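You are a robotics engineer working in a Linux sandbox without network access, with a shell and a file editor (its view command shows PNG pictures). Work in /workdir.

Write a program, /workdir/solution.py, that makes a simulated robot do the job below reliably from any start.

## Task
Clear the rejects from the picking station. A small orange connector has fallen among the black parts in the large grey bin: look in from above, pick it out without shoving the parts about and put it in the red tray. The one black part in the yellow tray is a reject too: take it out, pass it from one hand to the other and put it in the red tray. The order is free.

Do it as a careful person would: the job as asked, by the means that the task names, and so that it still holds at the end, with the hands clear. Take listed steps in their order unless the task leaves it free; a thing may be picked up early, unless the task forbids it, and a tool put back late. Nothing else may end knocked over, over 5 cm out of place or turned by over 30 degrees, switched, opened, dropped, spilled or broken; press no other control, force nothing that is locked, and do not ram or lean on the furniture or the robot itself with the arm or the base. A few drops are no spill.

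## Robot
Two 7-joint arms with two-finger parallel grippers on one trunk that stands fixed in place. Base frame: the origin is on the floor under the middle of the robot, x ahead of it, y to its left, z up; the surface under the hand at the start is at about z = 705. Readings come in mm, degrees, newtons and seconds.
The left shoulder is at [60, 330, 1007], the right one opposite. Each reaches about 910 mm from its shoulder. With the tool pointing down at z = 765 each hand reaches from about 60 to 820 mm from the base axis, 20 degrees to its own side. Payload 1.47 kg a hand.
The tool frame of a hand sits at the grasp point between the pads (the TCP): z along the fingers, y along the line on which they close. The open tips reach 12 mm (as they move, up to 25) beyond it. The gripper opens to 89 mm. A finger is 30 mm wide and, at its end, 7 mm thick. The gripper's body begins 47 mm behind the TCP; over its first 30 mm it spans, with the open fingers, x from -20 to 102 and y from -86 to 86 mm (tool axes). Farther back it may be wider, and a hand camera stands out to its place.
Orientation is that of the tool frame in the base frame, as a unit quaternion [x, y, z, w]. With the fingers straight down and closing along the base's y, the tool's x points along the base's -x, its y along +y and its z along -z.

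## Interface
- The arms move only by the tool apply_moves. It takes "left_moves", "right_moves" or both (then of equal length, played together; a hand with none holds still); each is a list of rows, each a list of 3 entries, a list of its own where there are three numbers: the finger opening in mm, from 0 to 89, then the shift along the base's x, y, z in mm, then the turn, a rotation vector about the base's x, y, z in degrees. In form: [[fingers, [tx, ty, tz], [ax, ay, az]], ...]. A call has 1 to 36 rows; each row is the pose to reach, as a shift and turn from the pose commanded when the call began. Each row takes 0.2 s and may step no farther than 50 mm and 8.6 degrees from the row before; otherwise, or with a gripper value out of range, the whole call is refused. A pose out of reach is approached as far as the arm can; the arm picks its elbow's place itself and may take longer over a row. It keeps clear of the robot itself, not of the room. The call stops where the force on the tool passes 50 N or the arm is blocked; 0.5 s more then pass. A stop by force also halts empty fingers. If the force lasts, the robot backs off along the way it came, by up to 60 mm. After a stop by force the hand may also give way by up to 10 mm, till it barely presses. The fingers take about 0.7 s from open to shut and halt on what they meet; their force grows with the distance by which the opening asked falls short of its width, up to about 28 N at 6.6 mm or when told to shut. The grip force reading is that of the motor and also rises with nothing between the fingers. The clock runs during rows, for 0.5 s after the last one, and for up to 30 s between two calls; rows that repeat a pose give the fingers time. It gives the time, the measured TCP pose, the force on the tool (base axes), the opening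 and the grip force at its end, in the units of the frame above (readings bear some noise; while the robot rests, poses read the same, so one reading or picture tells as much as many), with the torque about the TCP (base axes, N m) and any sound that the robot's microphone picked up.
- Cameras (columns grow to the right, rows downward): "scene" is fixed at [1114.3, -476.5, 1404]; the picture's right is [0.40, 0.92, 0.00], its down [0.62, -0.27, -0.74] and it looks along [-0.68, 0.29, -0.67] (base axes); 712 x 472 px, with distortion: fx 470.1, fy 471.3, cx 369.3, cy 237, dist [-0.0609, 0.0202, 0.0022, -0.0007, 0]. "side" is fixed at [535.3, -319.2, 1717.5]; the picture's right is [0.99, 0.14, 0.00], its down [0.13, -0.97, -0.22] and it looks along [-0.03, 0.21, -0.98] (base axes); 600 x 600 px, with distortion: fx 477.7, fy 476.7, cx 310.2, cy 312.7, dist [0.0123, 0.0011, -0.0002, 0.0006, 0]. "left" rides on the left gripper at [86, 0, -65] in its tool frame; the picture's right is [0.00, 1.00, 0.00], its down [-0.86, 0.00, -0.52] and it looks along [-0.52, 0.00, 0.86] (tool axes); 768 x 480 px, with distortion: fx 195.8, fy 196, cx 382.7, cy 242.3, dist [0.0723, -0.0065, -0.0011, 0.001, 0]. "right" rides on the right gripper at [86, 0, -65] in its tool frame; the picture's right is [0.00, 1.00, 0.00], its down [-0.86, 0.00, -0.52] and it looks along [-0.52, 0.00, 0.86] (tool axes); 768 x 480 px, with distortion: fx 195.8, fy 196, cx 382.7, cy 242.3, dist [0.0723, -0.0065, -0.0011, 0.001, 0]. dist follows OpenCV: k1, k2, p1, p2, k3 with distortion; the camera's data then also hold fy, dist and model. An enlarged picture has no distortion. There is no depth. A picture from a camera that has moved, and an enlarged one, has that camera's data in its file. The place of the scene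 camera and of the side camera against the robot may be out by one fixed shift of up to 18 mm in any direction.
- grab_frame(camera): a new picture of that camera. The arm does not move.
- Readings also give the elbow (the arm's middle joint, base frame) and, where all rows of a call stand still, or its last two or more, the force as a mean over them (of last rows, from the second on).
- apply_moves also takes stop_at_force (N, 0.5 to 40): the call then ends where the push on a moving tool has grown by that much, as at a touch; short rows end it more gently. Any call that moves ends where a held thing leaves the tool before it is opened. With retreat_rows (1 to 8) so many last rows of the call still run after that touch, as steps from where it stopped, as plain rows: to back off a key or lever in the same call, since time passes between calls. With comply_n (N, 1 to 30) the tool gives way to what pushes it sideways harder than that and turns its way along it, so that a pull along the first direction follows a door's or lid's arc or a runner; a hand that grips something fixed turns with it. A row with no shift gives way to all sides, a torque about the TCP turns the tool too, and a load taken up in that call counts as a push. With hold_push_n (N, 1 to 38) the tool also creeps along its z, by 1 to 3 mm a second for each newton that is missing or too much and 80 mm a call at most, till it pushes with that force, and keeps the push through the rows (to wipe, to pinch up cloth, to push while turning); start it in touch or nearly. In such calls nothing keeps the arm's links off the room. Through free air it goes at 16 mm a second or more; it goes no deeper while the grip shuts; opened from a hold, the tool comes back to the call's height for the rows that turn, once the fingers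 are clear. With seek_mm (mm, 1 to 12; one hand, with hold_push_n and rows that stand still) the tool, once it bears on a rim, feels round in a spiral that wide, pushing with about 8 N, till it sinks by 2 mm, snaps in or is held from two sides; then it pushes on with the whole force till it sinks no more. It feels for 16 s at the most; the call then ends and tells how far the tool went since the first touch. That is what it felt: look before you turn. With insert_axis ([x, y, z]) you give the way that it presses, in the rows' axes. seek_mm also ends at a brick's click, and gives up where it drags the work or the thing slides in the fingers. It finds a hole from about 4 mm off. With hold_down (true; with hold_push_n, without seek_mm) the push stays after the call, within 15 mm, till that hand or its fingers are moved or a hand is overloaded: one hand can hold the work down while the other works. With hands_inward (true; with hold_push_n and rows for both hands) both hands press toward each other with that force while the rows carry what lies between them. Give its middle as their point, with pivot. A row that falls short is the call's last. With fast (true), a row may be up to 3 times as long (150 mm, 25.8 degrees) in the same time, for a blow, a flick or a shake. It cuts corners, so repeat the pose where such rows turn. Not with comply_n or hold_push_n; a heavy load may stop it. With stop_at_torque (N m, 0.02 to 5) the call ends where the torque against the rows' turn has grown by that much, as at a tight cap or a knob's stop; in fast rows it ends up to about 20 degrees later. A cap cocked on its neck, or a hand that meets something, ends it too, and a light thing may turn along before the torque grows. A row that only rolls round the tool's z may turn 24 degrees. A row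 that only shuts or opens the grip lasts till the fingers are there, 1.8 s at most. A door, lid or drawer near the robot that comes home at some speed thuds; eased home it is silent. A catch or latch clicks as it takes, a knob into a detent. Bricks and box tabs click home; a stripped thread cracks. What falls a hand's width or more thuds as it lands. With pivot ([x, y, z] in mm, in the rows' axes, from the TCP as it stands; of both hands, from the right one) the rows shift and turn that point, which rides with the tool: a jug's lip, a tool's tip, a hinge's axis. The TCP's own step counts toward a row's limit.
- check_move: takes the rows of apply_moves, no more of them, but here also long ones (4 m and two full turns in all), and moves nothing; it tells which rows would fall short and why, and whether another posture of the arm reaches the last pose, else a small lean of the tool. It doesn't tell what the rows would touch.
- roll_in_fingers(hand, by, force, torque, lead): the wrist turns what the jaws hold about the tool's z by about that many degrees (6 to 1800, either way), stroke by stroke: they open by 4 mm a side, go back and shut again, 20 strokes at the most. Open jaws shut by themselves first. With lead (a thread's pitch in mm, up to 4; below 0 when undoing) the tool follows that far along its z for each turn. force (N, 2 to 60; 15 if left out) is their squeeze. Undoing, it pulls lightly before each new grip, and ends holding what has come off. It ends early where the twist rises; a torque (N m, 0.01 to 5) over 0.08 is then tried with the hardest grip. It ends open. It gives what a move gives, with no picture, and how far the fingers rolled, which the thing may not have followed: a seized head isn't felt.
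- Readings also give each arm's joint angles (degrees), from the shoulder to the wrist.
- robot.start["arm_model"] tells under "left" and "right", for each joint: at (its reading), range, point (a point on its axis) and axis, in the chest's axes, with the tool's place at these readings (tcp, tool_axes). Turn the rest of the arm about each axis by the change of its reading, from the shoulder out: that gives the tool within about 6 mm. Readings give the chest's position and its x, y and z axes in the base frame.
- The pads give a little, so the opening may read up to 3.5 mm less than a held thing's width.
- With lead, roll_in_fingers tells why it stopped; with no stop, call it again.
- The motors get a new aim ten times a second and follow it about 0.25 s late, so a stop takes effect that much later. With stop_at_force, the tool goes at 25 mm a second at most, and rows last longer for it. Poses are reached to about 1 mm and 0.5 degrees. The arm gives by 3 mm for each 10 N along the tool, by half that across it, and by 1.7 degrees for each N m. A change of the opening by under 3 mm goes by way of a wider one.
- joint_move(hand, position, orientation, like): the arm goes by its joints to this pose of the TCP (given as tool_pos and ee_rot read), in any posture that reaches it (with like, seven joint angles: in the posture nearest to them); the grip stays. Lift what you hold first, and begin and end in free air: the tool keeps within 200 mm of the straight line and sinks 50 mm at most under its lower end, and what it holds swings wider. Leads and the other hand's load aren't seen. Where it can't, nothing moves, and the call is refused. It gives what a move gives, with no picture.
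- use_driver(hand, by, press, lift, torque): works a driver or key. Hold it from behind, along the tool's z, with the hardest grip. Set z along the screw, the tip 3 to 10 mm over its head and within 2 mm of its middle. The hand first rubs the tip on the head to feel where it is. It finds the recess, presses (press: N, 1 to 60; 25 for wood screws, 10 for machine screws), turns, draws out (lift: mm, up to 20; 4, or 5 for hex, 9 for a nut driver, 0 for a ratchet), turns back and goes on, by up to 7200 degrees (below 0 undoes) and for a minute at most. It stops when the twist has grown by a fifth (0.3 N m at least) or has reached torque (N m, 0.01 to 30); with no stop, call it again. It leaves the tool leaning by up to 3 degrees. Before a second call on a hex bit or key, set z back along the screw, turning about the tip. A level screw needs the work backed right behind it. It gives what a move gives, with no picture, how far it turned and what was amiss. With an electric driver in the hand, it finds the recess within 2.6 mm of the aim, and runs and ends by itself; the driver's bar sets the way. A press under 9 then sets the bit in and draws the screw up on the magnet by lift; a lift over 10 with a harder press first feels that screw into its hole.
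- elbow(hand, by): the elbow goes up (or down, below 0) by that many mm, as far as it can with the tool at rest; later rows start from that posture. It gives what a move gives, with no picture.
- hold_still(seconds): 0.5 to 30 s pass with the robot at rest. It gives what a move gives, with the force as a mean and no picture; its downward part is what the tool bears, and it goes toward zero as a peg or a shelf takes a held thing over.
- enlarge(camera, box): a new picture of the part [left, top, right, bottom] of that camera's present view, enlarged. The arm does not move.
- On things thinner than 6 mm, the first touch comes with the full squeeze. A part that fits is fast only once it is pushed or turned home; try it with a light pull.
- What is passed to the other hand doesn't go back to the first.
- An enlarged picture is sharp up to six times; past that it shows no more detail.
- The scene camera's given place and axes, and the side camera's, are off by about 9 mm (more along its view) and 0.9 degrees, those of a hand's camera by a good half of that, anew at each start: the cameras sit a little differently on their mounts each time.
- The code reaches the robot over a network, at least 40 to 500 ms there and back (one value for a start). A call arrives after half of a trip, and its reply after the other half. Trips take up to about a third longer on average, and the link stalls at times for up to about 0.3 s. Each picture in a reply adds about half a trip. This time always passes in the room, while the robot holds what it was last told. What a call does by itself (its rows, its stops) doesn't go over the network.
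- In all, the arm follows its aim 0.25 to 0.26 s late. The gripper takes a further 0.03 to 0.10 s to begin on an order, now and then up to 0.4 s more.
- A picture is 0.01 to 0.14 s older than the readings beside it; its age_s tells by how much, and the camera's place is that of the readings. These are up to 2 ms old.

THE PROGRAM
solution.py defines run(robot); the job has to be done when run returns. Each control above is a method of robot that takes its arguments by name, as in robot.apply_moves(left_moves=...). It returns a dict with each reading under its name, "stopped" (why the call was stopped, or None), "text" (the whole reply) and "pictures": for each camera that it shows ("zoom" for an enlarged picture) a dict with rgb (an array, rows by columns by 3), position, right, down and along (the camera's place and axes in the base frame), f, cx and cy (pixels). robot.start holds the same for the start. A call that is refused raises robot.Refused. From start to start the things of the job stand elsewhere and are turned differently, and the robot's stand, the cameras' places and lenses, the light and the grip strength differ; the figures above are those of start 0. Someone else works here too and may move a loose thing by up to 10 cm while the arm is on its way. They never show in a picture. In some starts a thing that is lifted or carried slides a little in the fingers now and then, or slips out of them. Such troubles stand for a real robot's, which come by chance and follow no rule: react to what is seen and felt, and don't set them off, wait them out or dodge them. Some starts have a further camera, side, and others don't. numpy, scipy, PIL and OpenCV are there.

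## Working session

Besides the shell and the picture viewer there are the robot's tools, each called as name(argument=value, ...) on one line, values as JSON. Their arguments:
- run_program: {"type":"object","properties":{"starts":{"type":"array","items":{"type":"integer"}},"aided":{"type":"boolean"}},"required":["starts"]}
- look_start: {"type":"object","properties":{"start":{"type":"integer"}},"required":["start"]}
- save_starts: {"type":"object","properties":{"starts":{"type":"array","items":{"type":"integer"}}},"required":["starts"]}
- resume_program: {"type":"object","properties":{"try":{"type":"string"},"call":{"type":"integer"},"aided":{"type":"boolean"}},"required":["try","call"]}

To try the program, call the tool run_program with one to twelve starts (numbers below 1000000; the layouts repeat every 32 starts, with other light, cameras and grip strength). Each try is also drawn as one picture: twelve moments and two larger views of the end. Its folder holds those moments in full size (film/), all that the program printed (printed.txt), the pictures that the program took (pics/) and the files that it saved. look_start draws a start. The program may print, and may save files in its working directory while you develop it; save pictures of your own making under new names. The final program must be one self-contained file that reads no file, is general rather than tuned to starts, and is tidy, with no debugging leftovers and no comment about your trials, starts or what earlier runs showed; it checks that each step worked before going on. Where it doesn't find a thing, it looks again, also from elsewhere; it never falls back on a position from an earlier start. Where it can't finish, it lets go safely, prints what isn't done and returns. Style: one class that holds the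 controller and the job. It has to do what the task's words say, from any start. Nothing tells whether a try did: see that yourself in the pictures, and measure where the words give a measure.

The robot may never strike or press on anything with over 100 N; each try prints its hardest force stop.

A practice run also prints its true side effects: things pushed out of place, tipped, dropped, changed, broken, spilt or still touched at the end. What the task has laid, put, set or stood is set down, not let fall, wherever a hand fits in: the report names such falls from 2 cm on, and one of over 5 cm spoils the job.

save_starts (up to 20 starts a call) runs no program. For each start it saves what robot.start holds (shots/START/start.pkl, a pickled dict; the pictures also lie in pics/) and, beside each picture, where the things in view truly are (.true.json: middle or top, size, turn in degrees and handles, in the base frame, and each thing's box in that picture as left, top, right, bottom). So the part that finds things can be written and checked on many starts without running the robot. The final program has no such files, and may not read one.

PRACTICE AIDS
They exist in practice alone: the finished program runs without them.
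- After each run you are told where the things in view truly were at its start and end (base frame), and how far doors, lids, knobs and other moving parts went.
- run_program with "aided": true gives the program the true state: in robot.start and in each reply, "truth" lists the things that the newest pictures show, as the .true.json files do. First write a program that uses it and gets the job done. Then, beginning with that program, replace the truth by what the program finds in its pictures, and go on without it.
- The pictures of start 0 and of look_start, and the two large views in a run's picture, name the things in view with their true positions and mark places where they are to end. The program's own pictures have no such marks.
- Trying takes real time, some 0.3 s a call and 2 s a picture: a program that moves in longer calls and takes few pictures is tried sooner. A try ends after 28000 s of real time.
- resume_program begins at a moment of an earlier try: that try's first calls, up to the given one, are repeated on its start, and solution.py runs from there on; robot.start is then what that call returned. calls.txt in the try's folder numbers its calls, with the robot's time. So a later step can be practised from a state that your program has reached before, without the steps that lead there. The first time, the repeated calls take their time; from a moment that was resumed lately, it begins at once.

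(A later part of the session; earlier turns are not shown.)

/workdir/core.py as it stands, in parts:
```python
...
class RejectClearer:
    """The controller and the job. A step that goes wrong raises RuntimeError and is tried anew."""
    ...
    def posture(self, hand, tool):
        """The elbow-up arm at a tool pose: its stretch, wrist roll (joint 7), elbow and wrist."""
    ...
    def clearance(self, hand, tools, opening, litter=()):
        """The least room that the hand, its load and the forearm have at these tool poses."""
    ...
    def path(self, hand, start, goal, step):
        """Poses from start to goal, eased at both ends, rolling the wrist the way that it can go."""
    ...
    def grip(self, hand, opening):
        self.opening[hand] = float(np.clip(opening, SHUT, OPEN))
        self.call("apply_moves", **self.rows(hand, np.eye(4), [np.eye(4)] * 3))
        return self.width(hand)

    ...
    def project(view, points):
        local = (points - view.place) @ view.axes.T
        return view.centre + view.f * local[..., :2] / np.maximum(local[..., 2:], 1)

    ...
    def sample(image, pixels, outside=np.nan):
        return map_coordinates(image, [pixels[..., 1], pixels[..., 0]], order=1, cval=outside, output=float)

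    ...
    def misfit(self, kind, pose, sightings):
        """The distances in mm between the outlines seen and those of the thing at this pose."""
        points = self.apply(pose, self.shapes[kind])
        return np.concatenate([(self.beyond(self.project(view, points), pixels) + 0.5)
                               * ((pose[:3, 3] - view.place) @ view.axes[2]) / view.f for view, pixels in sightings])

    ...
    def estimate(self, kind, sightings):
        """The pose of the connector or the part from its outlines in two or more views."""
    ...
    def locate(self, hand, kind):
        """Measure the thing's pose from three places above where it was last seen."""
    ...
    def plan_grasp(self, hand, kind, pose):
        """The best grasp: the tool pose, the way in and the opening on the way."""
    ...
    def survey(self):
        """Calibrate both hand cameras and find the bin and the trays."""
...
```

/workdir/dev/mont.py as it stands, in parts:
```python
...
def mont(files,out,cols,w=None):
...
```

```bash
cd /workdir && sed -n 420,900p core.py; cat dev/tail.py dev/build.sh
```

```text
        along, across = np.linspace(30, 250, 12), np.linspace(30 - BIN_HALF, BIN_HALF - 30, 24)
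        rim = np.r_[self.grid((0,), across, (BIN_HEIGHT,)), self.grid(along, (-BIN_HALF, BIN_HALF), (BIN_HEIGHT,))]
        normals = np.where(rim[:, :1] == 0, X, Y)
        images = [np.where(view.clear, np.log(view.value + 0.03), np.nan) for view in views]

        def ridge(places, yaw):
            turned = self.apply(self.pose(TABLE * Z, yaw * Z), rim + 11 * np.array([-normals, 0 * normals, normals]))
            points, total = turned[:, None] + np.c_[places, np.zeros(len(places))][:, None], 0
            for view, image in zip(views, images):
                before, on, after = self.sample(image, self.project(view, points))
                total = total + np.nan_to_num(np.tanh(3 * (on - before)) + np.tanh(3 * (on - after))).mean(1)
            return total / len(views)

        places = self.grid(range(560, 860, 4), range(-520, -60, 5))
        scores = {yaw: ridge(places, yaw) for yaw in range(-8, 9, 2)}
        yaw = max(scores, key=lambda key: scores[key].max())
        best = np.r_[places[scores[yaw].argmax()], yaw]
        result = minimize(lambda x: -ridge(x[None, :2], x[2])[0], best, method="Nelder-Mead",
                          options={"initial_simplex": best + np.r_[[np.zeros(3)], np.diag([3, 3, 1])], "xatol": 0.1})
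        self.note("bin", result.x, -result.fun)
        if -result.fun > 0.35:
            self.bin = self.pose([*result.x[:2], TABLE], result.x[2] * Z)
        return -result.fun > 0.35

    def colour_mask(self, view, kind):
        if kind != "part":
            low, high = HUES[kind]
            return (view.hue > low) & (view.hue < high) & (view.saturation > 0.36) & (view.value > 0.12)
        grey = (view.saturation < 0.3) & (view.clear > 0)
        mask = (view.value < 0.6 * np.median(view.value[grey])) & ((view.saturation < 0.45) | (view.value < 0.08))
        for colour in ("yellow", "red"):
            for blob in self.blobs(view, self.colour_mask(view, colour), 4000):
                inside = cv2.fillConvexPoly(np.zeros_like(view.clear), cv2.convexHull(blob), 1)
                mask |= (cv2.erode(inside, np.ones((7, 7))) > 0) & (view.saturation < 0.3)
        return mask

    @staticmethod
    def blobs(view, mask, least_area):
        """The outlines of the mask's patches, largest first."""
        mask = cv2.morphologyEx(mask.astype(np.uint8) & view.clear, cv2.MORPH_OPEN, np.ones((3, 3)))
        outlines = cv2.findContours(mask, cv2.RETR_EXTERNAL, cv2.CHAIN_APPROX_NONE)[0]
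        return sorted((o for o in outlines if cv2.contourArea(o) > least_area), key=cv2.contourArea, reverse=True)

    def rim_pixels(self, view, blob):
        """The pixels of a patch's outline that lie on its convex hull and touch nothing that may hide it."""
        pixels = blob[::max(len(blob) // 150, 1), 0].astype(float)
        on_hull = self.beyond(cv2.convexHull(blob)[:, 0].astype(float), pixels) > -2
        free = self.sample(cv2.erode(view.clear, np.ones((9, 9))), pixels, 0) > 0.5
        return pixels[on_hull & free]

    @staticmethod
    def beyond(corners, pixels):
        """How far each pixel lies outside the convex hull of the corners."""
        hull = corners[cv2.convexHull(corners.astype(np.float32), returnPoints=False)[:, 0]]
        normals = (np.roll(hull, -1, axis=0) - hull)[:, ::-1] * [1, -1]
        normals /= np.maximum(np.linalg.norm(normals, axis=1, keepdims=True), 1e-9)
        return (pixels @ normals.T - (hull * normals).sum(1)).max(1)

    def misfit(self, kind, pose, sightings):
        """The distances in mm between the outlines seen and those of the thing at this pose."""
        points = self.apply(pose, self.shapes[kind])
        return np.concatenate([(self.beyond(self.project(view, points), pixels) + 0.5)
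                               * ((pose[:3, 3] - view.place) @ view.axes[2]) / view.f for view, pixels in sightings])

    def fit(self, kind, guess, sightings, slack):
        """Fit a pose to outlines. slack is the expected error of the guess: shift, then turn."""
        def moved(change):
            pose = self.pose(turn=change[3:]) @ guess
            pose[:3, 3] = guess[:3, 3] + change[:3]
            return pose

        slack, change = np.array(slack, float), np.zeros(6)
        for scale in (3.0, 0.7):
            def residuals(x):
                errors = self.misfit(kind, moved(x * slack), sightings)
                return np.r_[np.sign(errors) * scale * np.sqrt(np.log1p((errors / scale) ** 2)), 2 * x]
            change = least_squares(residuals, change, max_nfev=25).x
        pose = moved(change * slack)
        return pose, np.minimum(np.abs(self.misfit(kind, pose, sightings)), 5).mean()

    def find_tray(self, colour, view):
        """Update the tray's pose from a view; tell whether it was seen well enough."""
        for blob in self.blobs(view, self.colour_mask(view, colour), 1500)[:3]:
            flat = self.at_height(view, blob[:, 0], TABLE + 0.7 * TRAY_HEIGHT)[:, :2].astype(np.float32)
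            middle, size, yaw = cv2.minAreaRect(flat)
            pixels = self.rim_pixels(view, blob)
            if min(size) < 90 or max(size) > 280 or len(pixels) < 40:
                continue
            guess = self.pose([*middle, TABLE], (yaw + 90 * (size[1] > size[0])) * Z)
            pose, error = self.fit(colour, guess, [(view, pixels)], (40, 40, 0.3, 0.01, 0.01, 30))
            self.note("tray", colour, pose[:3, 3], np.degrees(np.arctan2(pose[1, 0], pose[0, 0])) % 90, error)
            if error < 2.2:
                self.trays[colour] = pose
                return True
        return False

    def sighting(self, kind, view, near, radius):
        """The outline of the thing in a view, the nearest to a point and within a radius of it."""
        scale = view.f / np.linalg.norm(near - view.place)
        least, most = {"connector": (600, 6000), "part": (1100, 9000)}[kind]
        found = []
        for blob in self.blobs(view, self.colour_mask(view, kind), 0.5 * least * scale ** 2):
            flat = self.at_height(view, blob[:, 0], near[2])
            middle, size, _ = cv2.minAreaRect(flat[:, :2].astype(np.float32))
            distance, pixels = np.linalg.norm(middle - near[:2]), self.rim_pixels(view, blob)
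            if distance < radius and least < size[0] * size[1] < most and len(pixels) > 30:
                found.append((distance, pixels))
        return (view, min(found, key=lambda item: item[0])[1]) if found else None

    def estimate(self, kind, sightings):
        """The pose of the connector or the part from its outlines in two or more views."""
        matrix, vector = np.zeros((3, 3)), np.zeros(3)
        for view, pixels in sightings:
            ray = self.unit(self.at_height(view, cv2.minAreaRect(pixels.astype(np.float32))[0], 0)[0] - view.place)
            matrix += np.eye(3) - np.outer(ray, ray)
            vector += (np.eye(3) - np.outer(ray, ray)) @ view.place
        middle = np.linalg.solve(matrix, vector)
        if kind == "connector":
            flat = self.at_height(*sightings[-1], middle[2])[:, :2].astype(np.float32)
            _, size, yaw = cv2.minAreaRect(flat)
            heading = self.pose(middle, (yaw + 90 * (size[1] > size[0])) * Z)
            guesses = [heading @ self.pose(turn=turn) for turn in ((0, 0, 0), (35, 0, 0), (0, 40, 0), (0, -40, 0))]
        else:
            guesses = [self.pose(middle, yaw * Z) @ self.pose(turn=tilt * X)
                       for tilt, yaws in ((0, (0, 90)), (70, range(0, 360, 60)), (160, range(0, 360, 90))) for yaw in yaws]
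        fits = []
        for guess in guesses:
            fits.append(self.fit(kind, guess, sightings, (30, 30, 30, 40, 40, 40)))
            if fits[-1][1] < 0.3:
                break
        return min(fits, key=lambda item: item[1])

    def viewpoint(self, hand, point, height=230.0, sideways=0.0):
        """A clear tool pose from which the hand camera has the point in plain view."""
        if self.in_bin(point):
            return self.over_bin(point, 2 * sideways)
        options = []
        for yaw, back in itertools.product(range(-180, 180, 30), (0, 40, 80)):
            tool = self.pose([*point[:2], TABLE + height - 65], yaw * Z) @ self.aimed([back / 4 - 50, sideways, 0], -Z, X)
            tool[0, 3] -= back
            room = self.clearance(hand, [tool], OPEN)
            options.append((max(30 - room, 0) + self.strain(hand, tool) + back / 20
                            + self.gap(tool, self.tool(hand))[1] / 25, tool))
        return min(options, key=lambda item: item[0])[1]

    def locate(self, hand, kind):
        """Measure the thing's pose from three places above where it was last seen."""
        near, sightings = self.last_seen[kind], []
        for sideways in (-50, 50, 0):
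            self.travel(hand, self.viewpoint(hand, near, 210, sideways))
            sighting = self.sighting(kind, self.look(hand), near, 150)
            if sighting:
                sightings.append(sighting)
        if len(sightings) < 2:
            raise RuntimeError(f"the {kind} is not where it was")
        if not self.in_bin(near):
            for colour in ("yellow", "red"):
                self.find_tray(colour, sightings[-1][0])
        pose, error = self.estimate(kind, sightings)
        self.note("located", kind, pose[:3, 3], pose[:3, 0], pose[:3, 2], error)
        self.last_seen[kind] = pose[:3, 3]
        if error > 1.2:
            raise RuntimeError(f"the views of the {kind} do not agree")
        return pose, sightings

    # ---------------------------------------------------------------- picking, passing, placing

    def grasps(self, kind, pose):
        """Tool poses that would grip the thing, each with a cost."""
        middle, tip = pose[:3, 3], self.tip(WIDTH[kind])
        if kind == "connector":
            length = pose[:3, 0]
            flank = min((pose[:3, 1], pose[:3, 2]), key=lambda axis: abs(axis[2]))
            down = np.cross(length, flank) * -np.sign(np.cross(length, flank)[2])
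            for sign, lean, shift in itertools.product((-1, 1), range(-32, 33, 4), (-10, -5, 0, 5, 10)):
                along = self.pose(turn=lean * flank)[:3, :3] @ down
                place = middle + shift * length + (10 - 12 * abs(np.sin(np.radians(lean)))) * down - tip * along
                yield self.aimed(place, along, sign * length), abs(lean) / 5 + abs(shift) / 5
            return
        axis = pose[:3, 2]
        for yaw in range(-180, 180, 10):
            across = self.pose(turn=yaw * Z)[:3, 0]
            across = self.unit(across - axis * (across @ axis))
            along = -self.unit(Z - across * across[2])
            yield self.aimed(middle + (17 - tip) * along, along, np.cross(across, along)), 60 * abs(across[2])

    def plan_grasp(self, hand, kind, pose):
        """The best grasp: the tool pose, the way in and the opening on the way."""
        floor = TABLE + TRAY_FLOOR * any(self.in_tray(colour, pose[:3, 3]) for colour in self.trays)
        options = []
        for tool, cost in self.grasps(kind, pose):
            way = -self.unit(Z - tool[:3, 1] * tool[2, 1])
            half, tip = WIDTH[kind] / 2 + 7, self.tip(WIDTH[kind])
            lowest = self.apply(tool, self.grid((-15, 15), (-half, half), (tip,)))[:, 2].min()
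            tool = self.pose(way * max(floor + 2 - lowest, 0) / way[2]) @ tool
            for margin in (8, 5, 3):
                opening = WIDTH[kind] + 2 * margin
                room = self.clearance(hand, [self.pose(-back * way) @ tool for back in (0, 15, HOVER)], opening)
                options.append((cost + self.strain(hand, tool) + 2 * max(6 - room, 0) + (8 - margin) * 1.5
                                + max(15 - room, 0) / 5 + self.gap(tool, self.tool(hand))[1] / 60, room, tool, way, opening))
                if room > 6:
                    break
        cost, room, tool, way, opening = min(options, key=lambda item: item[0])
        self.note("grasp", kind, tool[:3, 3], tool[:3, 0], tool[:3, 2], opening, cost, room, vars(self.posture(hand, tool)))
        if room < -2:
            raise RuntimeError(f"the {hand} hand has no room to grip the {kind}")
        return tool, way, opening

    def in_tray(self, colour, point):
        return np.all(np.abs(self.apply(np.linalg.inv(self.trays[colour]), point)[:2]) < self.shapes[colour].max(0)[:2])

    def pick(self, hand, kind):
        self.grip(hand, OPEN)
        pose, sightings = self.locate(hand, kind)
        tool, way, opening = self.plan_grasp(hand, kind, pose)
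        self.opening[hand] = opening
        self.travel(hand, self.pose(-HOVER * way) @ tool)
        close = self.sighting(kind, self.look(hand), pose[:3, 3], 150)
        if not close or np.median(np.abs(self.misfit(kind, pose, [close]))) > 3:
            raise RuntimeError(f"the {kind} has moved")
        refined, error = self.fit(kind, pose, sightings + [close] * 2, (5, 5, 5, 8, 8, 8))
        self.note("refined", kind, refined[:3, 3], refined[:3, 0], refined[:3, 2], error)
        tool = self.pose((refined - pose)[:3, 3]) @ tool
        self.move(hand, self.pose(-38 * way) @ tool, 12, touch=4)
        if self.move(hand, tool, 3, touch=3):
            short = self.gap(self.tool(hand), tool)[0]
            self.note("touch", short)
            self.move(hand, self.pose(-(HOVER if short > 9 else 3) * way) @ self.tool(hand), 10)
            if short > 9:
                raise RuntimeError(f"the fingers met something beside the {kind}")
        self.take(hand, kind, refined)
        self.look(hand)
        self.move(hand, self.pose(-HOVER * way) @ self.tool(hand), 10)
        self.look(hand)

    def take(self, hand, kind, pose):
        """Shut the fingers on a thing and check that it is between them."""
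        width = self.grip(hand, SHUT)
        self.note("gripped", kind, width)
        if width < 0.55 * WIDTH[kind] or width > WIDTH[kind] + 7:
            self.grip(hand, max(width, WIDTH[kind]) + 12)
            self.move(hand, self.tool(hand) @ self.pose(-HOVER * Z), 10)
            raise RuntimeError(f"the {hand} hand missed the {kind}")
        in_hand = np.linalg.inv(self.tool(hand)) @ pose
        self.held[hand] = SimpleNamespace(kind=kind, pose=in_hand, width=width)

    def hand_over(self):
        """Pass the part from the left hand to the right: face to face, the fingers crossed."""
        lean = np.radians(25)
        giver = self.aimed([390, -40, TABLE + 160], -Y, [np.cos(lean), 0, -np.sin(lean)])
        self.travel("left", giver)
        self.look("left")
        load = self.held["left"]
        extent = self.apply(load.pose, self.shapes["part"])[:, 0]
        middle = [(extent.min() + extent.max()) / 2, 0, load.pose[2, 3] + 4]
        taker = self.tool("left") @ self.pose(middle) @ self.aimed([0, 0, 0], -Z, Y)
        if taker[2, 0] < 0:
            taker = taker @ self.pose(turn=180 * Z)
        self.opening["right"] = OPEN
        self.travel("right", taker @ self.pose(-80 * Z))
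        self.look("right")
        self.look("left")
        if self.move("right", taker, 5, touch=5):
            raise RuntimeError("the hands met too early")
        self.look("right")
        self.look("scene")
        self.take("right", "part", self.tool("left") @ load.pose)
        self.held["left"] = None
        self.grip("left", OPEN)
        self.passed = True
        self.move("left", self.tool("left") @ self.pose(-90 * Z), 15)
        self.look("right")

    def litter(self, view):
        """Points of whatever lies in the red tray."""
        reach = np.arange(-TRAY_HALF + 8, TRAY_HALF - 7, 3.0)
        points = self.apply(self.trays["red"], self.grid(reach, reach, (TRAY_FLOOR + 18,)))
        other = (~self.colour_mask(view, "red") & (view.clear > 0)).astype(np.uint8)
        other = cv2.morphologyEx(other, cv2.MORPH_OPEN, np.ones((9, 9)))
        return points[self.sample(other, self.project(view, points), 0) > 0.5]

    def plan_place(self, hand, litter):
        """The tool pose that sets the load on the red tray's floor with the most room round it."""
        load, tray = self.held[hand], self.trays["red"]
        level = self.aimed([0, 0, 0], -Z, X)
        if load.kind == "connector":
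            length = load.pose[:3, 0] * np.sign(load.pose[0, 0])
            level = level @ self.pose(turn=np.clip(np.degrees(np.arcsin(length[2])), -40, 40) * Y)
        half = load.width / 2 + 7
        body = self.apply(level @ load.pose, self.shapes[load.kind])
        tips = self.apply(level, self.grid((-15, 15), (-half, half), (self.tip(load.width),)))
        foot = np.r_[(body.min(0) + body.max(0))[:2] / 2, min(body[:, 2].min(), tips[:, 2].min())]
        spots = self.grid(*[(-36, -30, -20, 0, 20, 30, 36)] * 2)
        if not len(litter):
            spots = [spot for spot in spots if np.abs(spot).max() >= 30]
        litter = np.concatenate([litter[::2] + dz * Z for dz in (-12, 0, 12)])
        options = []
        for spot, yaw in itertools.product(spots, range(0, 360, 45)):
            tool = tray @ self.pose([*spot, TRAY_FLOOR], yaw * Z) @ self.pose(-foot) @ level
            room = self.clearance(hand, [tool], load.width + 12, litter)
            options.append((self.strain(hand, tool) + 2 * max(8 - room, 0) + max(16 - room, 0) / 2
                            + self.gap(tool, self.tool(hand))[1] / 60, room, tool))
        cost, room, tool = min(options, key=lambda item: item[0])
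        self.note("place", load.kind, tool[:3, 3], tool[:3, 0], tool[:3, 2], cost, room, len(litter))
        if room < -4:
            raise RuntimeError("there is no room in the red tray")
        return tool

    def see_red_tray(self, hand):
        self.travel(hand, self.viewpoint(hand, self.trays["red"][:3, 3], 260))
        view = self.look(hand)
        if not self.find_tray("red", view):
            raise RuntimeError("the red tray is not where it was")
        return view

    def place(self, hand):
        load = self.held[hand]
        tool = self.plan_place(hand, self.litter(self.see_red_tray(hand)))
        before = self.trays["red"]
        self.travel(hand, self.pose(HOVER * Z) @ tool)
        self.find_tray("red", self.look(hand))
        if self.gap(before, self.trays["red"])[0] > 7:
            raise RuntimeError("the red tray has moved")
        if not self.move(hand, self.pose(30 * Z) @ tool, 5, touch=3):
            self.move(hand, self.pose(-8 * Z) @ tool, 2, touch=2.5)
        self.note("set down", self.tool(hand)[2, 3] - tool[2, 3], self.state[hand + "_ft_force"])
        self.last_seen[load.kind] = (self.tool(hand) @ load.pose)[:3, 3]
        self.held[hand] = None
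        self.grip(hand, load.width + 12)
        self.move(hand, self.pose(70 * Z) @ self.tool(hand), 10)

    # ---------------------------------------------------------------- the job

    def survey(self):
        """Calibrate both hand cameras and find the bin and the trays."""
        self.shapes = {kind: self.shape(kind) for kind in ("part", *HUES)}
        pictures = {hand: [self.robot.start["pictures"][hand]] for hand in ("left", "right")}
        left = self.tool("left")
        self.move("left", self.pose([min(380 - left[0, 3], 0), 0, 0]) @ left)
        pictures["left"].append(self.snap("left"))
        self.move("left", self.aimed([380, 200, 1020], -Z, [0.5, -1, 0]))
        pictures["left"].append(self.snap("left"))
        self.move("right", self.aimed([450, -320, 1060], -Z, X))
        pictures["right"].append(self.snap("right"))
        self.move("right", self.aimed([560, -320, 1060], [0.5, 0, -0.866], X))
        pictures["right"].append(self.snap("right"))
        for hand in pictures:
            self.calibrate(hand, pictures[hand])
        views = [self.develop(hand, picture) for hand, picture in
                 [("left", pictures["left"][0]), ("right", pictures["right"][0]), ("right", pictures["right"][2])]]
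        self.find_bin(views)
        views = [self.develop("right", pictures["right"][1])] + views
        for colour in ("red", "yellow", "blue"):
            any(self.find_tray(colour, view) for view in views)
        self.last_seen["part"] = self.apply(self.trays["yellow"], 30 * Z)
        near = self.apply(self.bin, [150, 0, 110])
        sighting = self.sighting("connector", views[-1], near, 400)
        self.last_seen["connector"] = self.at_height(sighting[0], sighting[1].mean(0), near[2])[0] if sighting else near

    def retry(self, step, *arguments):
        for _ in range(ATTEMPTS):
            try:
                return step(*arguments)
            except RuntimeError as trouble:
                print("trouble:", trouble)
                if "slipped" in str(trouble):
                    for camera in ("scene", "side", "left", "right"):
                        self.look(camera)
                    raise
        raise RuntimeError("gave up")

    def run(self):
        self.survey()
        self.retry(self.pick, "right", "connector")
        self.retry(self.place, "right")
        self.park("right")
        self.retry(self.pick, "left", "part")
        self.hand_over()
        self.park("left")
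        self.retry(self.place, "right")
        self.see_red_tray("right")
        self.park("right")


def run(robot):
    RejectClearer(robot).run()


# ---- development wrapper
import pickle as _pk, traceback as _tb, time as _tm
np.set_printoptions(precision=2, suppress=True, linewidth=200)
class _Rec:
    def __init__(s, r):
        s.r = r; s.start = r.start; s.Refused = r.Refused; s.log = [('start', {}, r.start)]; s.lines = []
    def __getattr__(s, name):
        def f(**kw):
            out = getattr(s.r, name)(**kw); s.log.append((name, kw, out))
            if out.get('stopped'): s.say('STOP', out['stopped'])
            return out
        return f
    def say(s, *a):
        t = [e[2]['time'] for e in s.log if 'time' in e[2]][-1]
        s.lines.append(f'[{len(s.log)-1} {t:.0f}s] ' + ' '.join(f'{x:.2f}' if isinstance(x, float) else str(x) for x in a))
def run(robot):
    rec = _Rec(robot); job = RejectClearer(rec); job.note = rec.say
    globals()['print'] = lambda *a: rec.say('PRINT', *a)
    try: job.run()
    except Exception: rec.say(_tb.format_exc()[-900:])
    del globals()['print']
    for e in rec.log:
        for p in e[2].get('pictures', {}).values(): p['png'] = cv2.imencode('.png', p.pop('rgb'))[1]
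    _pk.dump(rec.log, open('log.pkl', 'wb')); open('notes.txt', 'w').write('\n'.join(rec.lines) + '\n')
    print([l[:150] for l in rec.lines if 'PRINT' in l or 'Trace' in l][-3:], 'cpu', round(_tm.process_time()))
cd /workdir; cat core.py dev/tail.py > solution.py; python3 -c "import solution"
```

```bash
cd /workdir && ls runs/005_start0 runs/005_start0/pics | head -60; cat runs/005_start0/printed.txt | head -40; cat dev/cam.py dev/mont.py; ls dev shots | head -80
```

```text
runs/005_start0:
calls.txt
film
film.png
log.pkl
notes.txt
pics
printed.txt
solution.py

runs/005_start0/pics:
000_left.json
000_left.png
000_right.json
000_right.png
000_scene.json
000_scene.png
000_side.json
000_side.png
002_left.json
002_left.png
005_left.json
005_left.png
009_right.json
009_right.png
011_right.json
011_right.png
015_right.json
015_right.png
018_right.json
018_right.png
020_right.json
020_right.png
024_right.json
024_right.png
026_right.json
026_right.png
029_right.json
029_right.png
032_right.json
032_right.png
035_right.json
035_right.png
037_right.json
037_right.png
041_right.json
041_right.png
043_right.json
043_right.png
046_right.json
046_right.png
049_right.json
049_right.png
052_right.json
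052_right.png
054_right.json
054_right.png
058_right.json
058_right.png
060_right.json
['[44 67s] PRINT trouble: the right hand has no clear way', '[51 77s] PRINT trouble: the right hand has no clear way', '[51 77s] Traceback (most recent call last):\n  File "solution.py", line 826, in run\n    try: job.run()\n         ~~~~~~~^^\n  File "solution.py", line 79'] cpu 15
import json,pickle,cv2,numpy as np
def load(path):
    p=json.load(open(path.replace('.png','.json')))
    for k in('position','right','down','along'): p[k]=np.array(p[k],float)
    p['rgb']=cv2.imread(path)[:,:,::-1].copy()
    return p
def K(p): return np.array([[p['f'],0,p['cx']],[0,p.get('fy',p['f']),p['cy']],[0,0,1.]])
def D(p): return np.array(p.get('dist',[0]*5),float)
def Rm(p): return np.array([p['right'],p['down'],p['along']])
def proj(p,X):
    X=np.atleast_2d(np.array(X,float)); c=(X-p['position'])@Rm(p).T
    return cv2.projectPoints(c,np.zeros(3),np.zeros(3),K(p),D(p))[0][:,0]
def ray(p,uv):
    n=cv2.undistortPointsIter(np.array(uv,float).reshape(-1,1,2),K(p),D(p),None,None,(3,50,1e-9))[:,0]
    d=np.c_[n,np.ones(len(n))]@Rm(p); return d/np.linalg.norm(d,axis=1)[:,None]
def tri(obs):
    A=np.zeros((3,3));b=np.zeros(3)
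    for p,uv,off in obs:
        d=ray(p,uv)[0];M=np.eye(3)-np.outer(d,d);A+=M;b+=M@(p['position']-off)
    X=np.linalg.solve(A,b)
    return X,[np.round(proj(p,X+off)[0]-uv,1) for p,uv,off in obs]
def onz(p,uv,z):
    d=ray(p,uv); return p['position']+d*((z-p['position'][2])/d[:,2])[:,None]
def yoff(s):
    import glob
    for f in glob.glob(f'shots/{s}/pics/*.true.json'):
        for t in json.load(open(f))['things']:
            if t['name']=='yellow tray': return t['centre'][1]+40
def line(img,p,a,b,col=(0,255,0),s=1):
    P=np.linspace(a,b,40); c=(P-p['position'])@Rm(p).T
    ok=(c[:,2]>10)&(np.hypot(c[:,0],c[:,1])<2.3*c[:,2])
    uv=(proj(p,P)+.5)*s
    for i in range(39):
        if ok[i] and ok[i+1]: cv2.line(img,tuple(uv[i].astype(int)),tuple(uv[i+1].astype(int)),col,1,cv2.LINE_AA)
def box(img,p,lo,hi,col=(0,255,0),s=1):
    import itertools
    C=list(itertools.product(*zip(lo,hi)))
    for a,b in itertools.combinations(C,2):
        if sum(x!=y for x,y in zip(a,b))==1: line(img,p,np.array(a,float),np.array(b,float),col,s)
import sys,cv2,numpy as np
def mont(files,out,cols,w=None):
    ims=[cv2.imread(f) if isinstance(f,str) else f for f in files]
    H=max(i.shape[0] for i in ims);W=max(i.shape[1] for i in ims)
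    if w:
        s=w/W; ims=[cv2.resize(i,None,fx=s,fy=s,interpolation=cv2.INTER_AREA) for i in ims]
        H=max(i.shape[0] for i in ims);W=max(i.shape[1] for i in ims)
    rows=(len(ims)+cols-1)//cols
    M=np.zeros((rows*H,cols*W,3),np.uint8)
    for k,i in enumerate(ims):
        r,c=divmod(k,cols); M[r*H:r*H+i.shape[0],c*W:c*W+i.shape[1]]=i
    cv2.imwrite(out,M)
if __name__=='__main__':
    mont(sys.argv[4:],sys.argv[1],int(sys.argv[2]),int(sys.argv[3]) or None)
dev:
ba.pkl
ba.py
build.sh
cam.py
kin.py
m1.png
m2.png
mont.py
summ.py
t1.py
t10.py
t11.py
t2.py
t3.py
t4.py
t5.py
t6.py
t7.py
t8.py
t9.py
tail.py

shots:
0
1
10
11
12
13
14
15
16
17
18
19
2
20
21
3
4
5
6
7
8
9
```

```bash
cd /workdir && cat > dev/lg.py <<'E'
import pickle, cv2, numpy as np, sys
sys.path.insert(0,'/workdir')
np.set_printoptions(precision=2, suppress=True, linewidth=200)
def load(run):
    log=pickle.load(open(f'/workdir/runs/{run}/log.pkl','rb'))
    for e in log:
        for p in e[2].get('pictures',{}).values():
            if 'png' in p: p['rgb']=cv2.imdecode(p['png'],1)
    return log
class Fake:
    class Refused(Exception): pass
    def __init__(s,log): s.log=log; s.start=log[0][2]; s.i=0
    def __getattr__(s,name):
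        def f(**kw):
            s.i+=1
            n,k,o=s.log[s.i]
            assert n==name,(s.i,n,name)
            return o
        return f
E
python3 - <<'E'
import sys; sys.path.insert(0,'/workdir/dev')
from lg import *
log=load('005_start0')
for i,(n,k,o) in enumerate(log[:18]):
    print(i,n,k.get('camera',''),o.get('right_tool_pos'),list(o.get('pictures',{})))
for t in log[16][2]['truth']: print(t)
E
```

```text
0 start  [484.5, -423.0, 1065.7] ['scene', 'right', 'left', 'side']
1 apply_moves  [484.5, -423.0, 1065.7] []
2 grab_frame left None ['left']
3 apply_moves  [484.5, -423.0, 1065.7] []
4 grab_frame left None ['left']
5 apply_moves  [455.6, -338.0, 1060.8] []
6 apply_moves  [450.0, -320.4, 1059.8] []
7 grab_frame right None ['right']
8 apply_moves  [560.0, -319.0, 1060.3] []
9 grab_frame right None ['right']
10 apply_moves  [559.9, -319.1, 1060.3] []
11 apply_moves  [780.7, -348.0, 1009.7] []
12 grab_frame right None ['right']
13 apply_moves  [780.4, -146.4, 1009.7] []
14 grab_frame right None ['right']
15 apply_moves  [780.3, -246.5, 1010.5] []
16 grab_frame right None ['right']
17 apply_moves  [780.3, -246.5, 1010.6] []
{'name': 'orange connector', 'centre': [864.0, -245.0, 817.0], 'size': [30.0, 85.0, 30.0], 'yaw': 49.0, 'tilt': 99, 'foot_top_z': [790.0, 844.0]}
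{'name': 'red tray', 'centre': [377.0, -272.0, 722.0], 'size': [160.0, 160.0, 35.0], 'yaw': 62.0, 'tilt': 0, 'foot_top_z': [705.0, 740.0]}
{'name': 'cracked plastic part', 'centre': [500.0, -40.0, 729.0], 'size': [62.0, 60.0, 40.0], 'yaw': -90.0, 'tilt': 0, 'foot_top_z': [709.0, 749.0]}
{'name': 'black plastic part', 'centre': [792.0, -240.0, 784.0], 'size': [62.0, 60.0, 40.0], 'yaw': -30.0, 'tilt': 101, 'foot_top_z': [750.0, 819.0]}
{'name': 'black plastic part', 'centre': [825.0, -290.0, 791.0], 'size': [62.0, 60.0, 40.0], 'yaw': -19.0, 'tilt': 172, 'foot_top_z': [765.0, 817.0]}
{'name': 'black plastic part', 'centre': [770.0, -277.0, 783.0], 'size': [62.0, 60.0, 40.0], 'yaw': 126.0, 'tilt': 139, 'foot_top_z': [744.0, 823.0]}
{'name': 'black plastic part', 'centre': [872.0, -314.0, 805.0], 'size': [62.0, 60.0, 40.0], 'yaw': 113.0, 'tilt': 107, 'foot_top_z': [757.0, 852.0]}
{'name': 'black plastic part', 'centre': [858.0, -194.0, 789.0], 'size': [62.0, 60.0, 40.0], 'yaw': 37.0, 'tilt': 134, 'foot_top_z': [745.0, 833.0]}
{'name': 'black plastic part', 'centre': [852.0, -238.0, 769.0], 'size': [62.0, 60.0, 40.0], 'yaw': -49.0, 'tilt': 151, 'foot_top_z': [731.0, 807.0]}
{'name': 'black plastic part', 'centre': [751.0, -177.0, 766.0], 'size': [62.0, 60.0, 40.0], 'yaw': 17.0, 'tilt': 58, 'foot_top_z': [719.0, 812.0]}
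{'name': 'black plastic part', 'centre': [911.0, -230.0, 789.0], 'size': [62.0, 60.0, 40.0], 'yaw': -164.0, 'tilt': 125, 'foot_top_z': [743.0, 834.0]}
{'name': 'black plastic part', 'centre': [889.0, -149.0, 798.0], 'size': [62.0, 60.0, 40.0], 'yaw': 162.0, 'tilt': 160, 'foot_top_z': [769.0, 828.0]}
{'name': 'black plastic part', 'centre': [888.0, -270.0, 774.0], 'size': [62.0, 60.0, 40.0], 'yaw': -110.0, 'tilt': 137, 'foot_top_z': [730.0, 818.0]}
{'name': 'black plastic part', 'centre': [805.0, -212.0, 752.0], 'size': [62.0, 60.0, 40.0], 'yaw': 164.0, 'tilt': 95, 'foot_top_z': [715.0, 790.0]}
{'name': 'black plastic part', 'centre': [849.0, -364.0, 788.0], 'size': [62.0, 60.0, 40.0], 'yaw': 72.0, 'tilt': 160, 'foot_top_z': [755.0, 821.0]}
{'name': 'black plastic part', 'centre': [841.0, -154.0, 772.0], 'size': [62.0, 60.0, 40.0], 'yaw': 13.0, 'tilt': 107, 'foot_top_z': [726.0, 818.0]}
```

```bash
cd /workdir && cat > dev/t12.py <<'E'
import sys; sys.path.insert(0,'/workdir/dev')
from lg import *
import core, mont
ims=[]
for run in ('005_start0','005_start4','005_start17'):
    log=load(run)
    job=core.RejectClearer(Fake(log)); job.survey()
    pose,s=job.locate('right','connector')
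    pics=[e[2]['pictures']['right'] for e in log[12:17:2]]
    for (view,px),p in zip(s,pics):
        f, cx, cy = p["f"], p["cx"], p["cy"]
        lens = np.array([[f, 0, cx], [0, p.get("fy", f), cy], [0, 0, 1]])
        c=job.project(view,pose[:3,3]); k=3
        ideal=np.array([[2*f*k,0,(2*cx-c[0])*k+240],[0,2*f*k,(2*cy-c[1])*k+240],[0,0,1]])
        u,v=cv2.initUndistortRectifyMap(lens,np.array(p['dist'],float),None,ideal,(480,480),cv2.CV_32FC1)
        im=cv2.remap(p['rgb'][:,:,::-1].copy(),u,v,cv2.INTER_CUBIC)
        for q in px: cv2.circle(im,tuple(np.round((q-c)*k+240).astype(int)),1,(0,255,0),-1)
        ims.append(im)
mont.mont(ims,'dev/m1.png',3,400)
E
python3 dev/t12.py
```

```text
Traceback (most recent call last):
  File "/workdir/dev/t12.py", line 8, in <module>
    pose,s=job.locate('right','connector')
           ~~~~~~~~~~^^^^^^^^^^^^^^^^^^^^^
  File "/workdir/core.py", line 569, in locate
    self.travel(hand, self.viewpoint(hand, near, 210, sideways))
    ~~~~~~~~~~~^^^^^^^^^^^^^^^^^^^^^^^^^^^^^^^^^^^^^^^^^^^^^^^^^
  File "/workdir/core.py", line 306, in travel
    self.move(hand, pose)
    ~~~~~~~~~^^^^^^^^^^^^
  File "/workdir/core.py", line 266, in move
    raise RuntimeError(f"the {hand} hand fell short by {distance:.0f} mm and {angle:.0f} degrees")
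RuntimeError: the right hand fell short by 228 mm and 1 degrees
```

View /workdir/dev/m1.png

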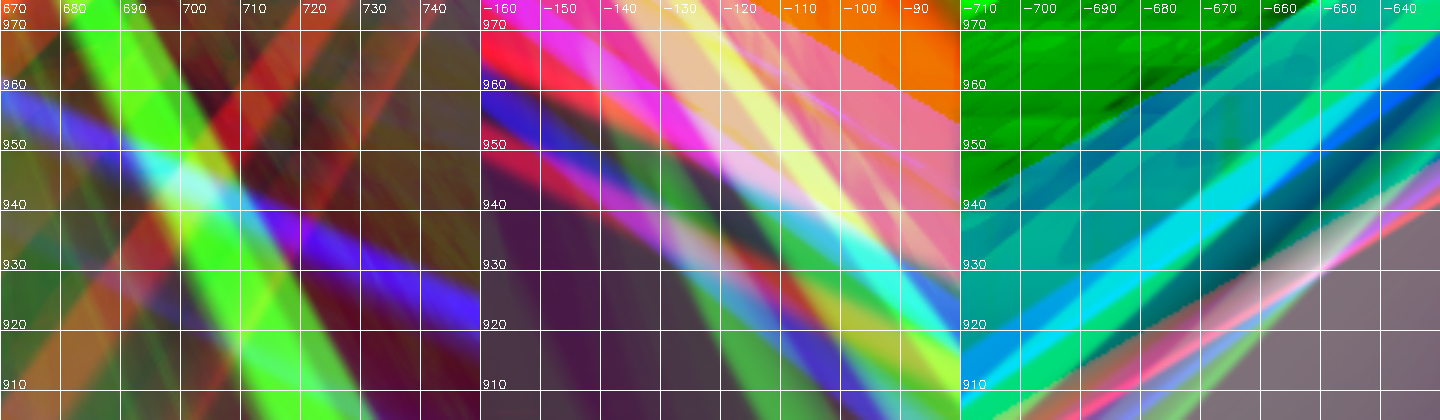

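```bash
cd /workdir && sed -i "s/job.survey()/job.survey(); job.grip('right',89)/" dev/t12.py && python3 dev/t12.py
```

```text
(no output)
```

View /workdir/dev/m1.png

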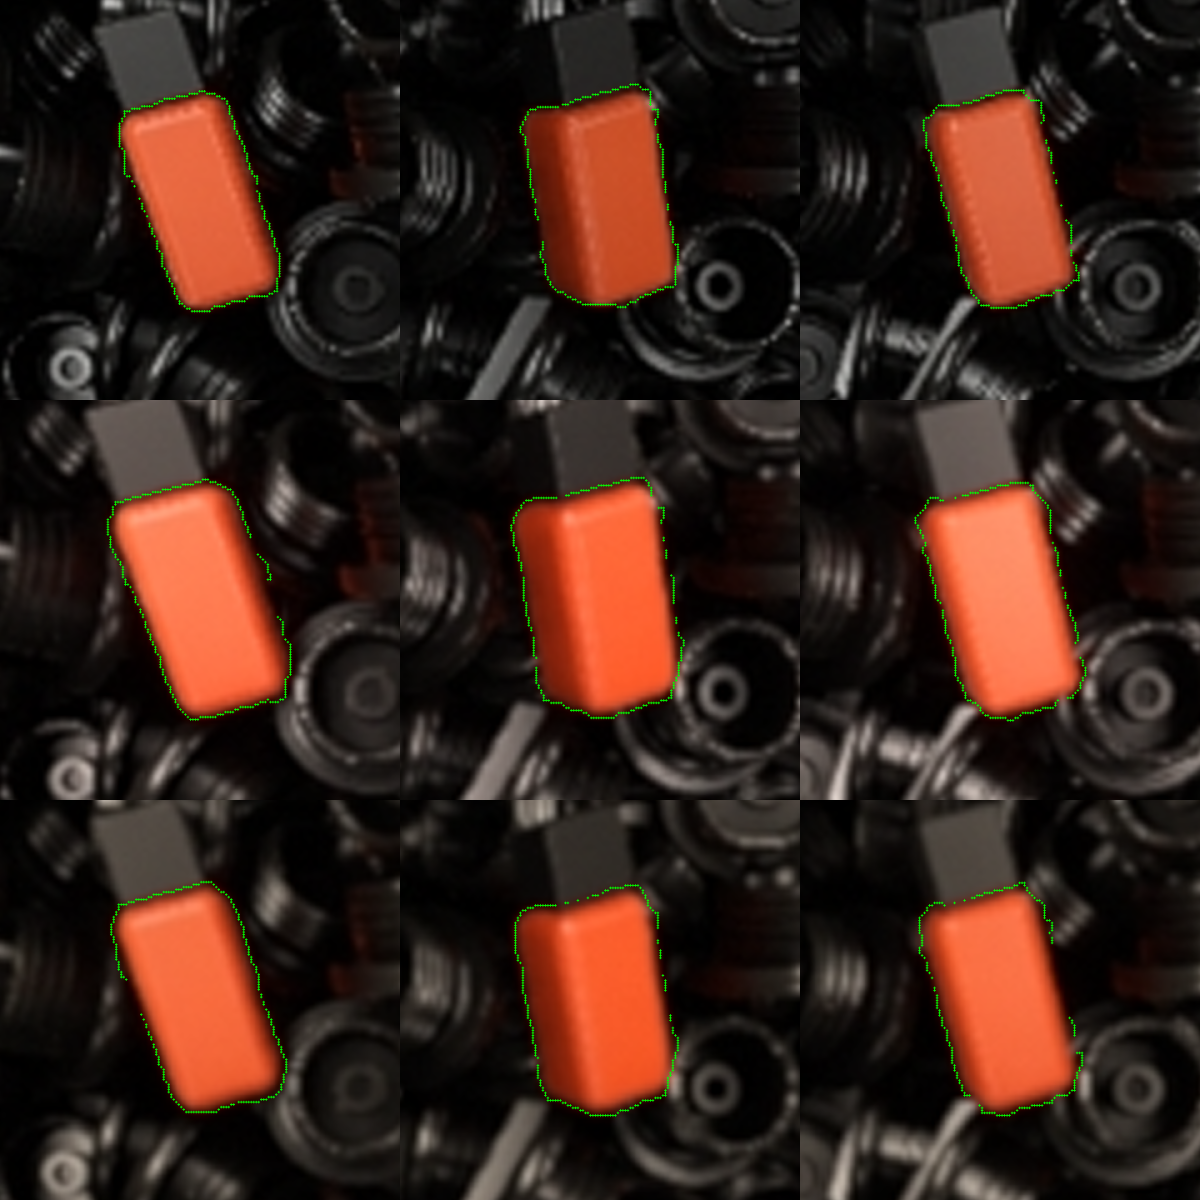

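```bash
cd /workdir && cat > dev/t13.py <<'E'
import sys; sys.path.insert(0,'/workdir/dev')
from lg import *
import core, mont
from core import *
def sharpen(job,view,px,d=4):
    hull=cv2.convexHull(px.astype(np.float32))[:,0]
    n=(np.roll(hull,-1,0)-hull)[:,::-1]*[1,-1]; n/=np.linalg.norm(n,axis=1)[:,None]
    nn=n[(px@n.T-(hull*n).sum(1)).argmax(1)]
    t=np.arange(-2,14,0.25)
    prof=job.sample(view.saturation*view.value,px[:,None]-t[:,None]*nn[:,None],0)
    k=int(d*4)
    ok=(prof[:,:-k]>=0.5*prof[:,k:])&(prof[:,k:]>0.25*prof.max())
    return px-t[ok.argmax(1)][:,None]*nn+0*nn
for run in ('005_start0','005_start4','005_start17'):
    log=load(run)
    job=core.RejectClearer(Fake(log)); job.survey()
    tr=[t for t in log[16][2]['truth'] if 'conn' in t['name']][0]
    print(run,np.array(tr['centre'])-12.5*np.array([.937,.251,.242]))
    for rep in range(2):
        job.grip('right',89)
        pose,s=job.locate('right','connector')
        for d in (0,3,4,5):
            s2=[(v,sharpen(job,v,p,d) if d else p) for v,p in s]
            p2,e=job.estimate('connector',s2)
            fl=min((p2[:3,1],p2[:3,2]),key=lambda a:abs(a[2]))
            print(d,p2[:3,3],p2[:3,0],round(np.degrees(np.arcsin(fl[2]*np.sign(fl[1]))),1),round(e,2),np.mean(job.misfit('connector',p2,s2)).round(2))
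    if run.endswith('t0'):
        tool,way,op=job.plan_grasp('right','connector',pose)
        start=job.tool('right'); goal=job.pose(-60*way)@tool
        print(job.clearance('right',[start],89),job.clearance('right',[goal],89),job.clearance('right',[goal],46))
        for p in job.path('right',start,goal,20): print(p[:3,3],job.posture('right',p).stretch,job.clearance('right',[p],89))
E
python3 dev/t13.py
```

```text
005_start0 [ 852.29 -248.14  813.98]
0 [ 851.2  -248.32  814.76] [0.94 0.25 0.25] 25.0 0.63 0.1
3 [ 851.34 -248.38  812.54] [0.94 0.25 0.24] 9.9 0.36 0.14
4 [ 851.32 -248.38  812.36] [0.94 0.25 0.24] 9.6 0.32 -0.15
5 [ 851.32 -248.4   812.26] [0.94 0.26 0.24] 9.2 0.39 -0.28
0 [ 851.22 -248.36  815.65] [0.93 0.25 0.25] 23.4 0.59 0.09
3 [ 851.31 -248.43  813.04] [0.94 0.25 0.25] 10.4 0.31 0.11
4 [ 851.28 -248.41  812.85] [0.94 0.25 0.25] 10.0 0.3 -0.16
5 [ 851.27 -248.42  812.8 ] [0.94 0.25 0.25] 9.7 0.37 -0.29
58.904434471425525 18.06861738670282 18.06861738670282
[ 779.9  -249.68 1005.74] 563.2296362819111 57.494702317017534
[ 786.44 -252.42  994.65] 566.180106946609 55.45164187065948
[ 795.77 -256.34  978.8 ] 571.9030948186473 54.97595205886319
[ 805.11 -260.26  962.95] 579.3447091202953 46.80829713332844
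[ 814.44 -264.18  947.1 ] 588.351169373643 30.613377600090274
[ 823.78 -268.1   931.25] 598.7260868378995 17.09262931266256
[ 833.12 -272.02  915.4 ] 610.2900899107057 10.757069777269415
[ 842.45 -275.94  899.55] 622.9029895842261 13.47788723987248
[ 848.99 -278.69  888.45] 632.2862838329252 15.41574624257862
[ 851.79 -279.86  883.7 ] 636.4273553509545 18.06861738670282
005_start4 [ 852.29 -198.14  813.98]
0 [ 853.49 -196.86  817.15] [0.93 0.26 0.26] 27.6 0.9 0.53
3 [ 853.57 -196.52  815.42] [0.94 0.25 0.24] 26.3 0.64 0.18
4 [ 853.86 -196.74  814.15] [0.94 0.25 0.25] 11.2 0.52 0.37
5 [ 853.99 -196.82  813.76] [0.94 0.25 0.24] 10.2 0.41 0.21
0 [ 853.94 -196.75  816.5 ] [0.93 0.26 0.27] 31.2 0.92 0.69
3 [ 853.93 -196.49  815.17] [0.94 0.25 0.23] 29.2 0.62 0.29
4 [ 853.8  -196.4   815.26] [0.94 0.25 0.24] 26.3 0.55 -0.01
5 [ 854.3  -196.7   813.97] [0.93 0.25 0.26] 9.8 0.45 0.29
005_start17 [ 852.29 -347.14  813.98]
0 [ 848.77 -346.01  815.59] [0.93 0.24 0.26] 33.9 1.07 0.79
3 [ 848.52 -345.23  813.28] [0.94 0.24 0.24] 27.2 0.67 0.28
4 [ 848.59 -345.08  813.33] [0.94 0.24 0.23] 23.9 0.57 -0.02
5 [ 848.94 -345.34  811.94] [0.94 0.25 0.23] 9.1 0.48 0.3
0 [ 849.   -345.78  815.69] [0.94 0.25 0.24] 33.3 0.99 0.66
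3 [ 848.46 -345.15  813.73] [0.95 0.25 0.21] 27.9 0.67 0.2
4 [ 848.51 -344.98  813.85] [0.95 0.24 0.2 ] 24.3 0.57 -0.1
5 [ 848.9  -345.31  812.42] [0.95 0.25 0.21] 9.3 0.48 0.22
```

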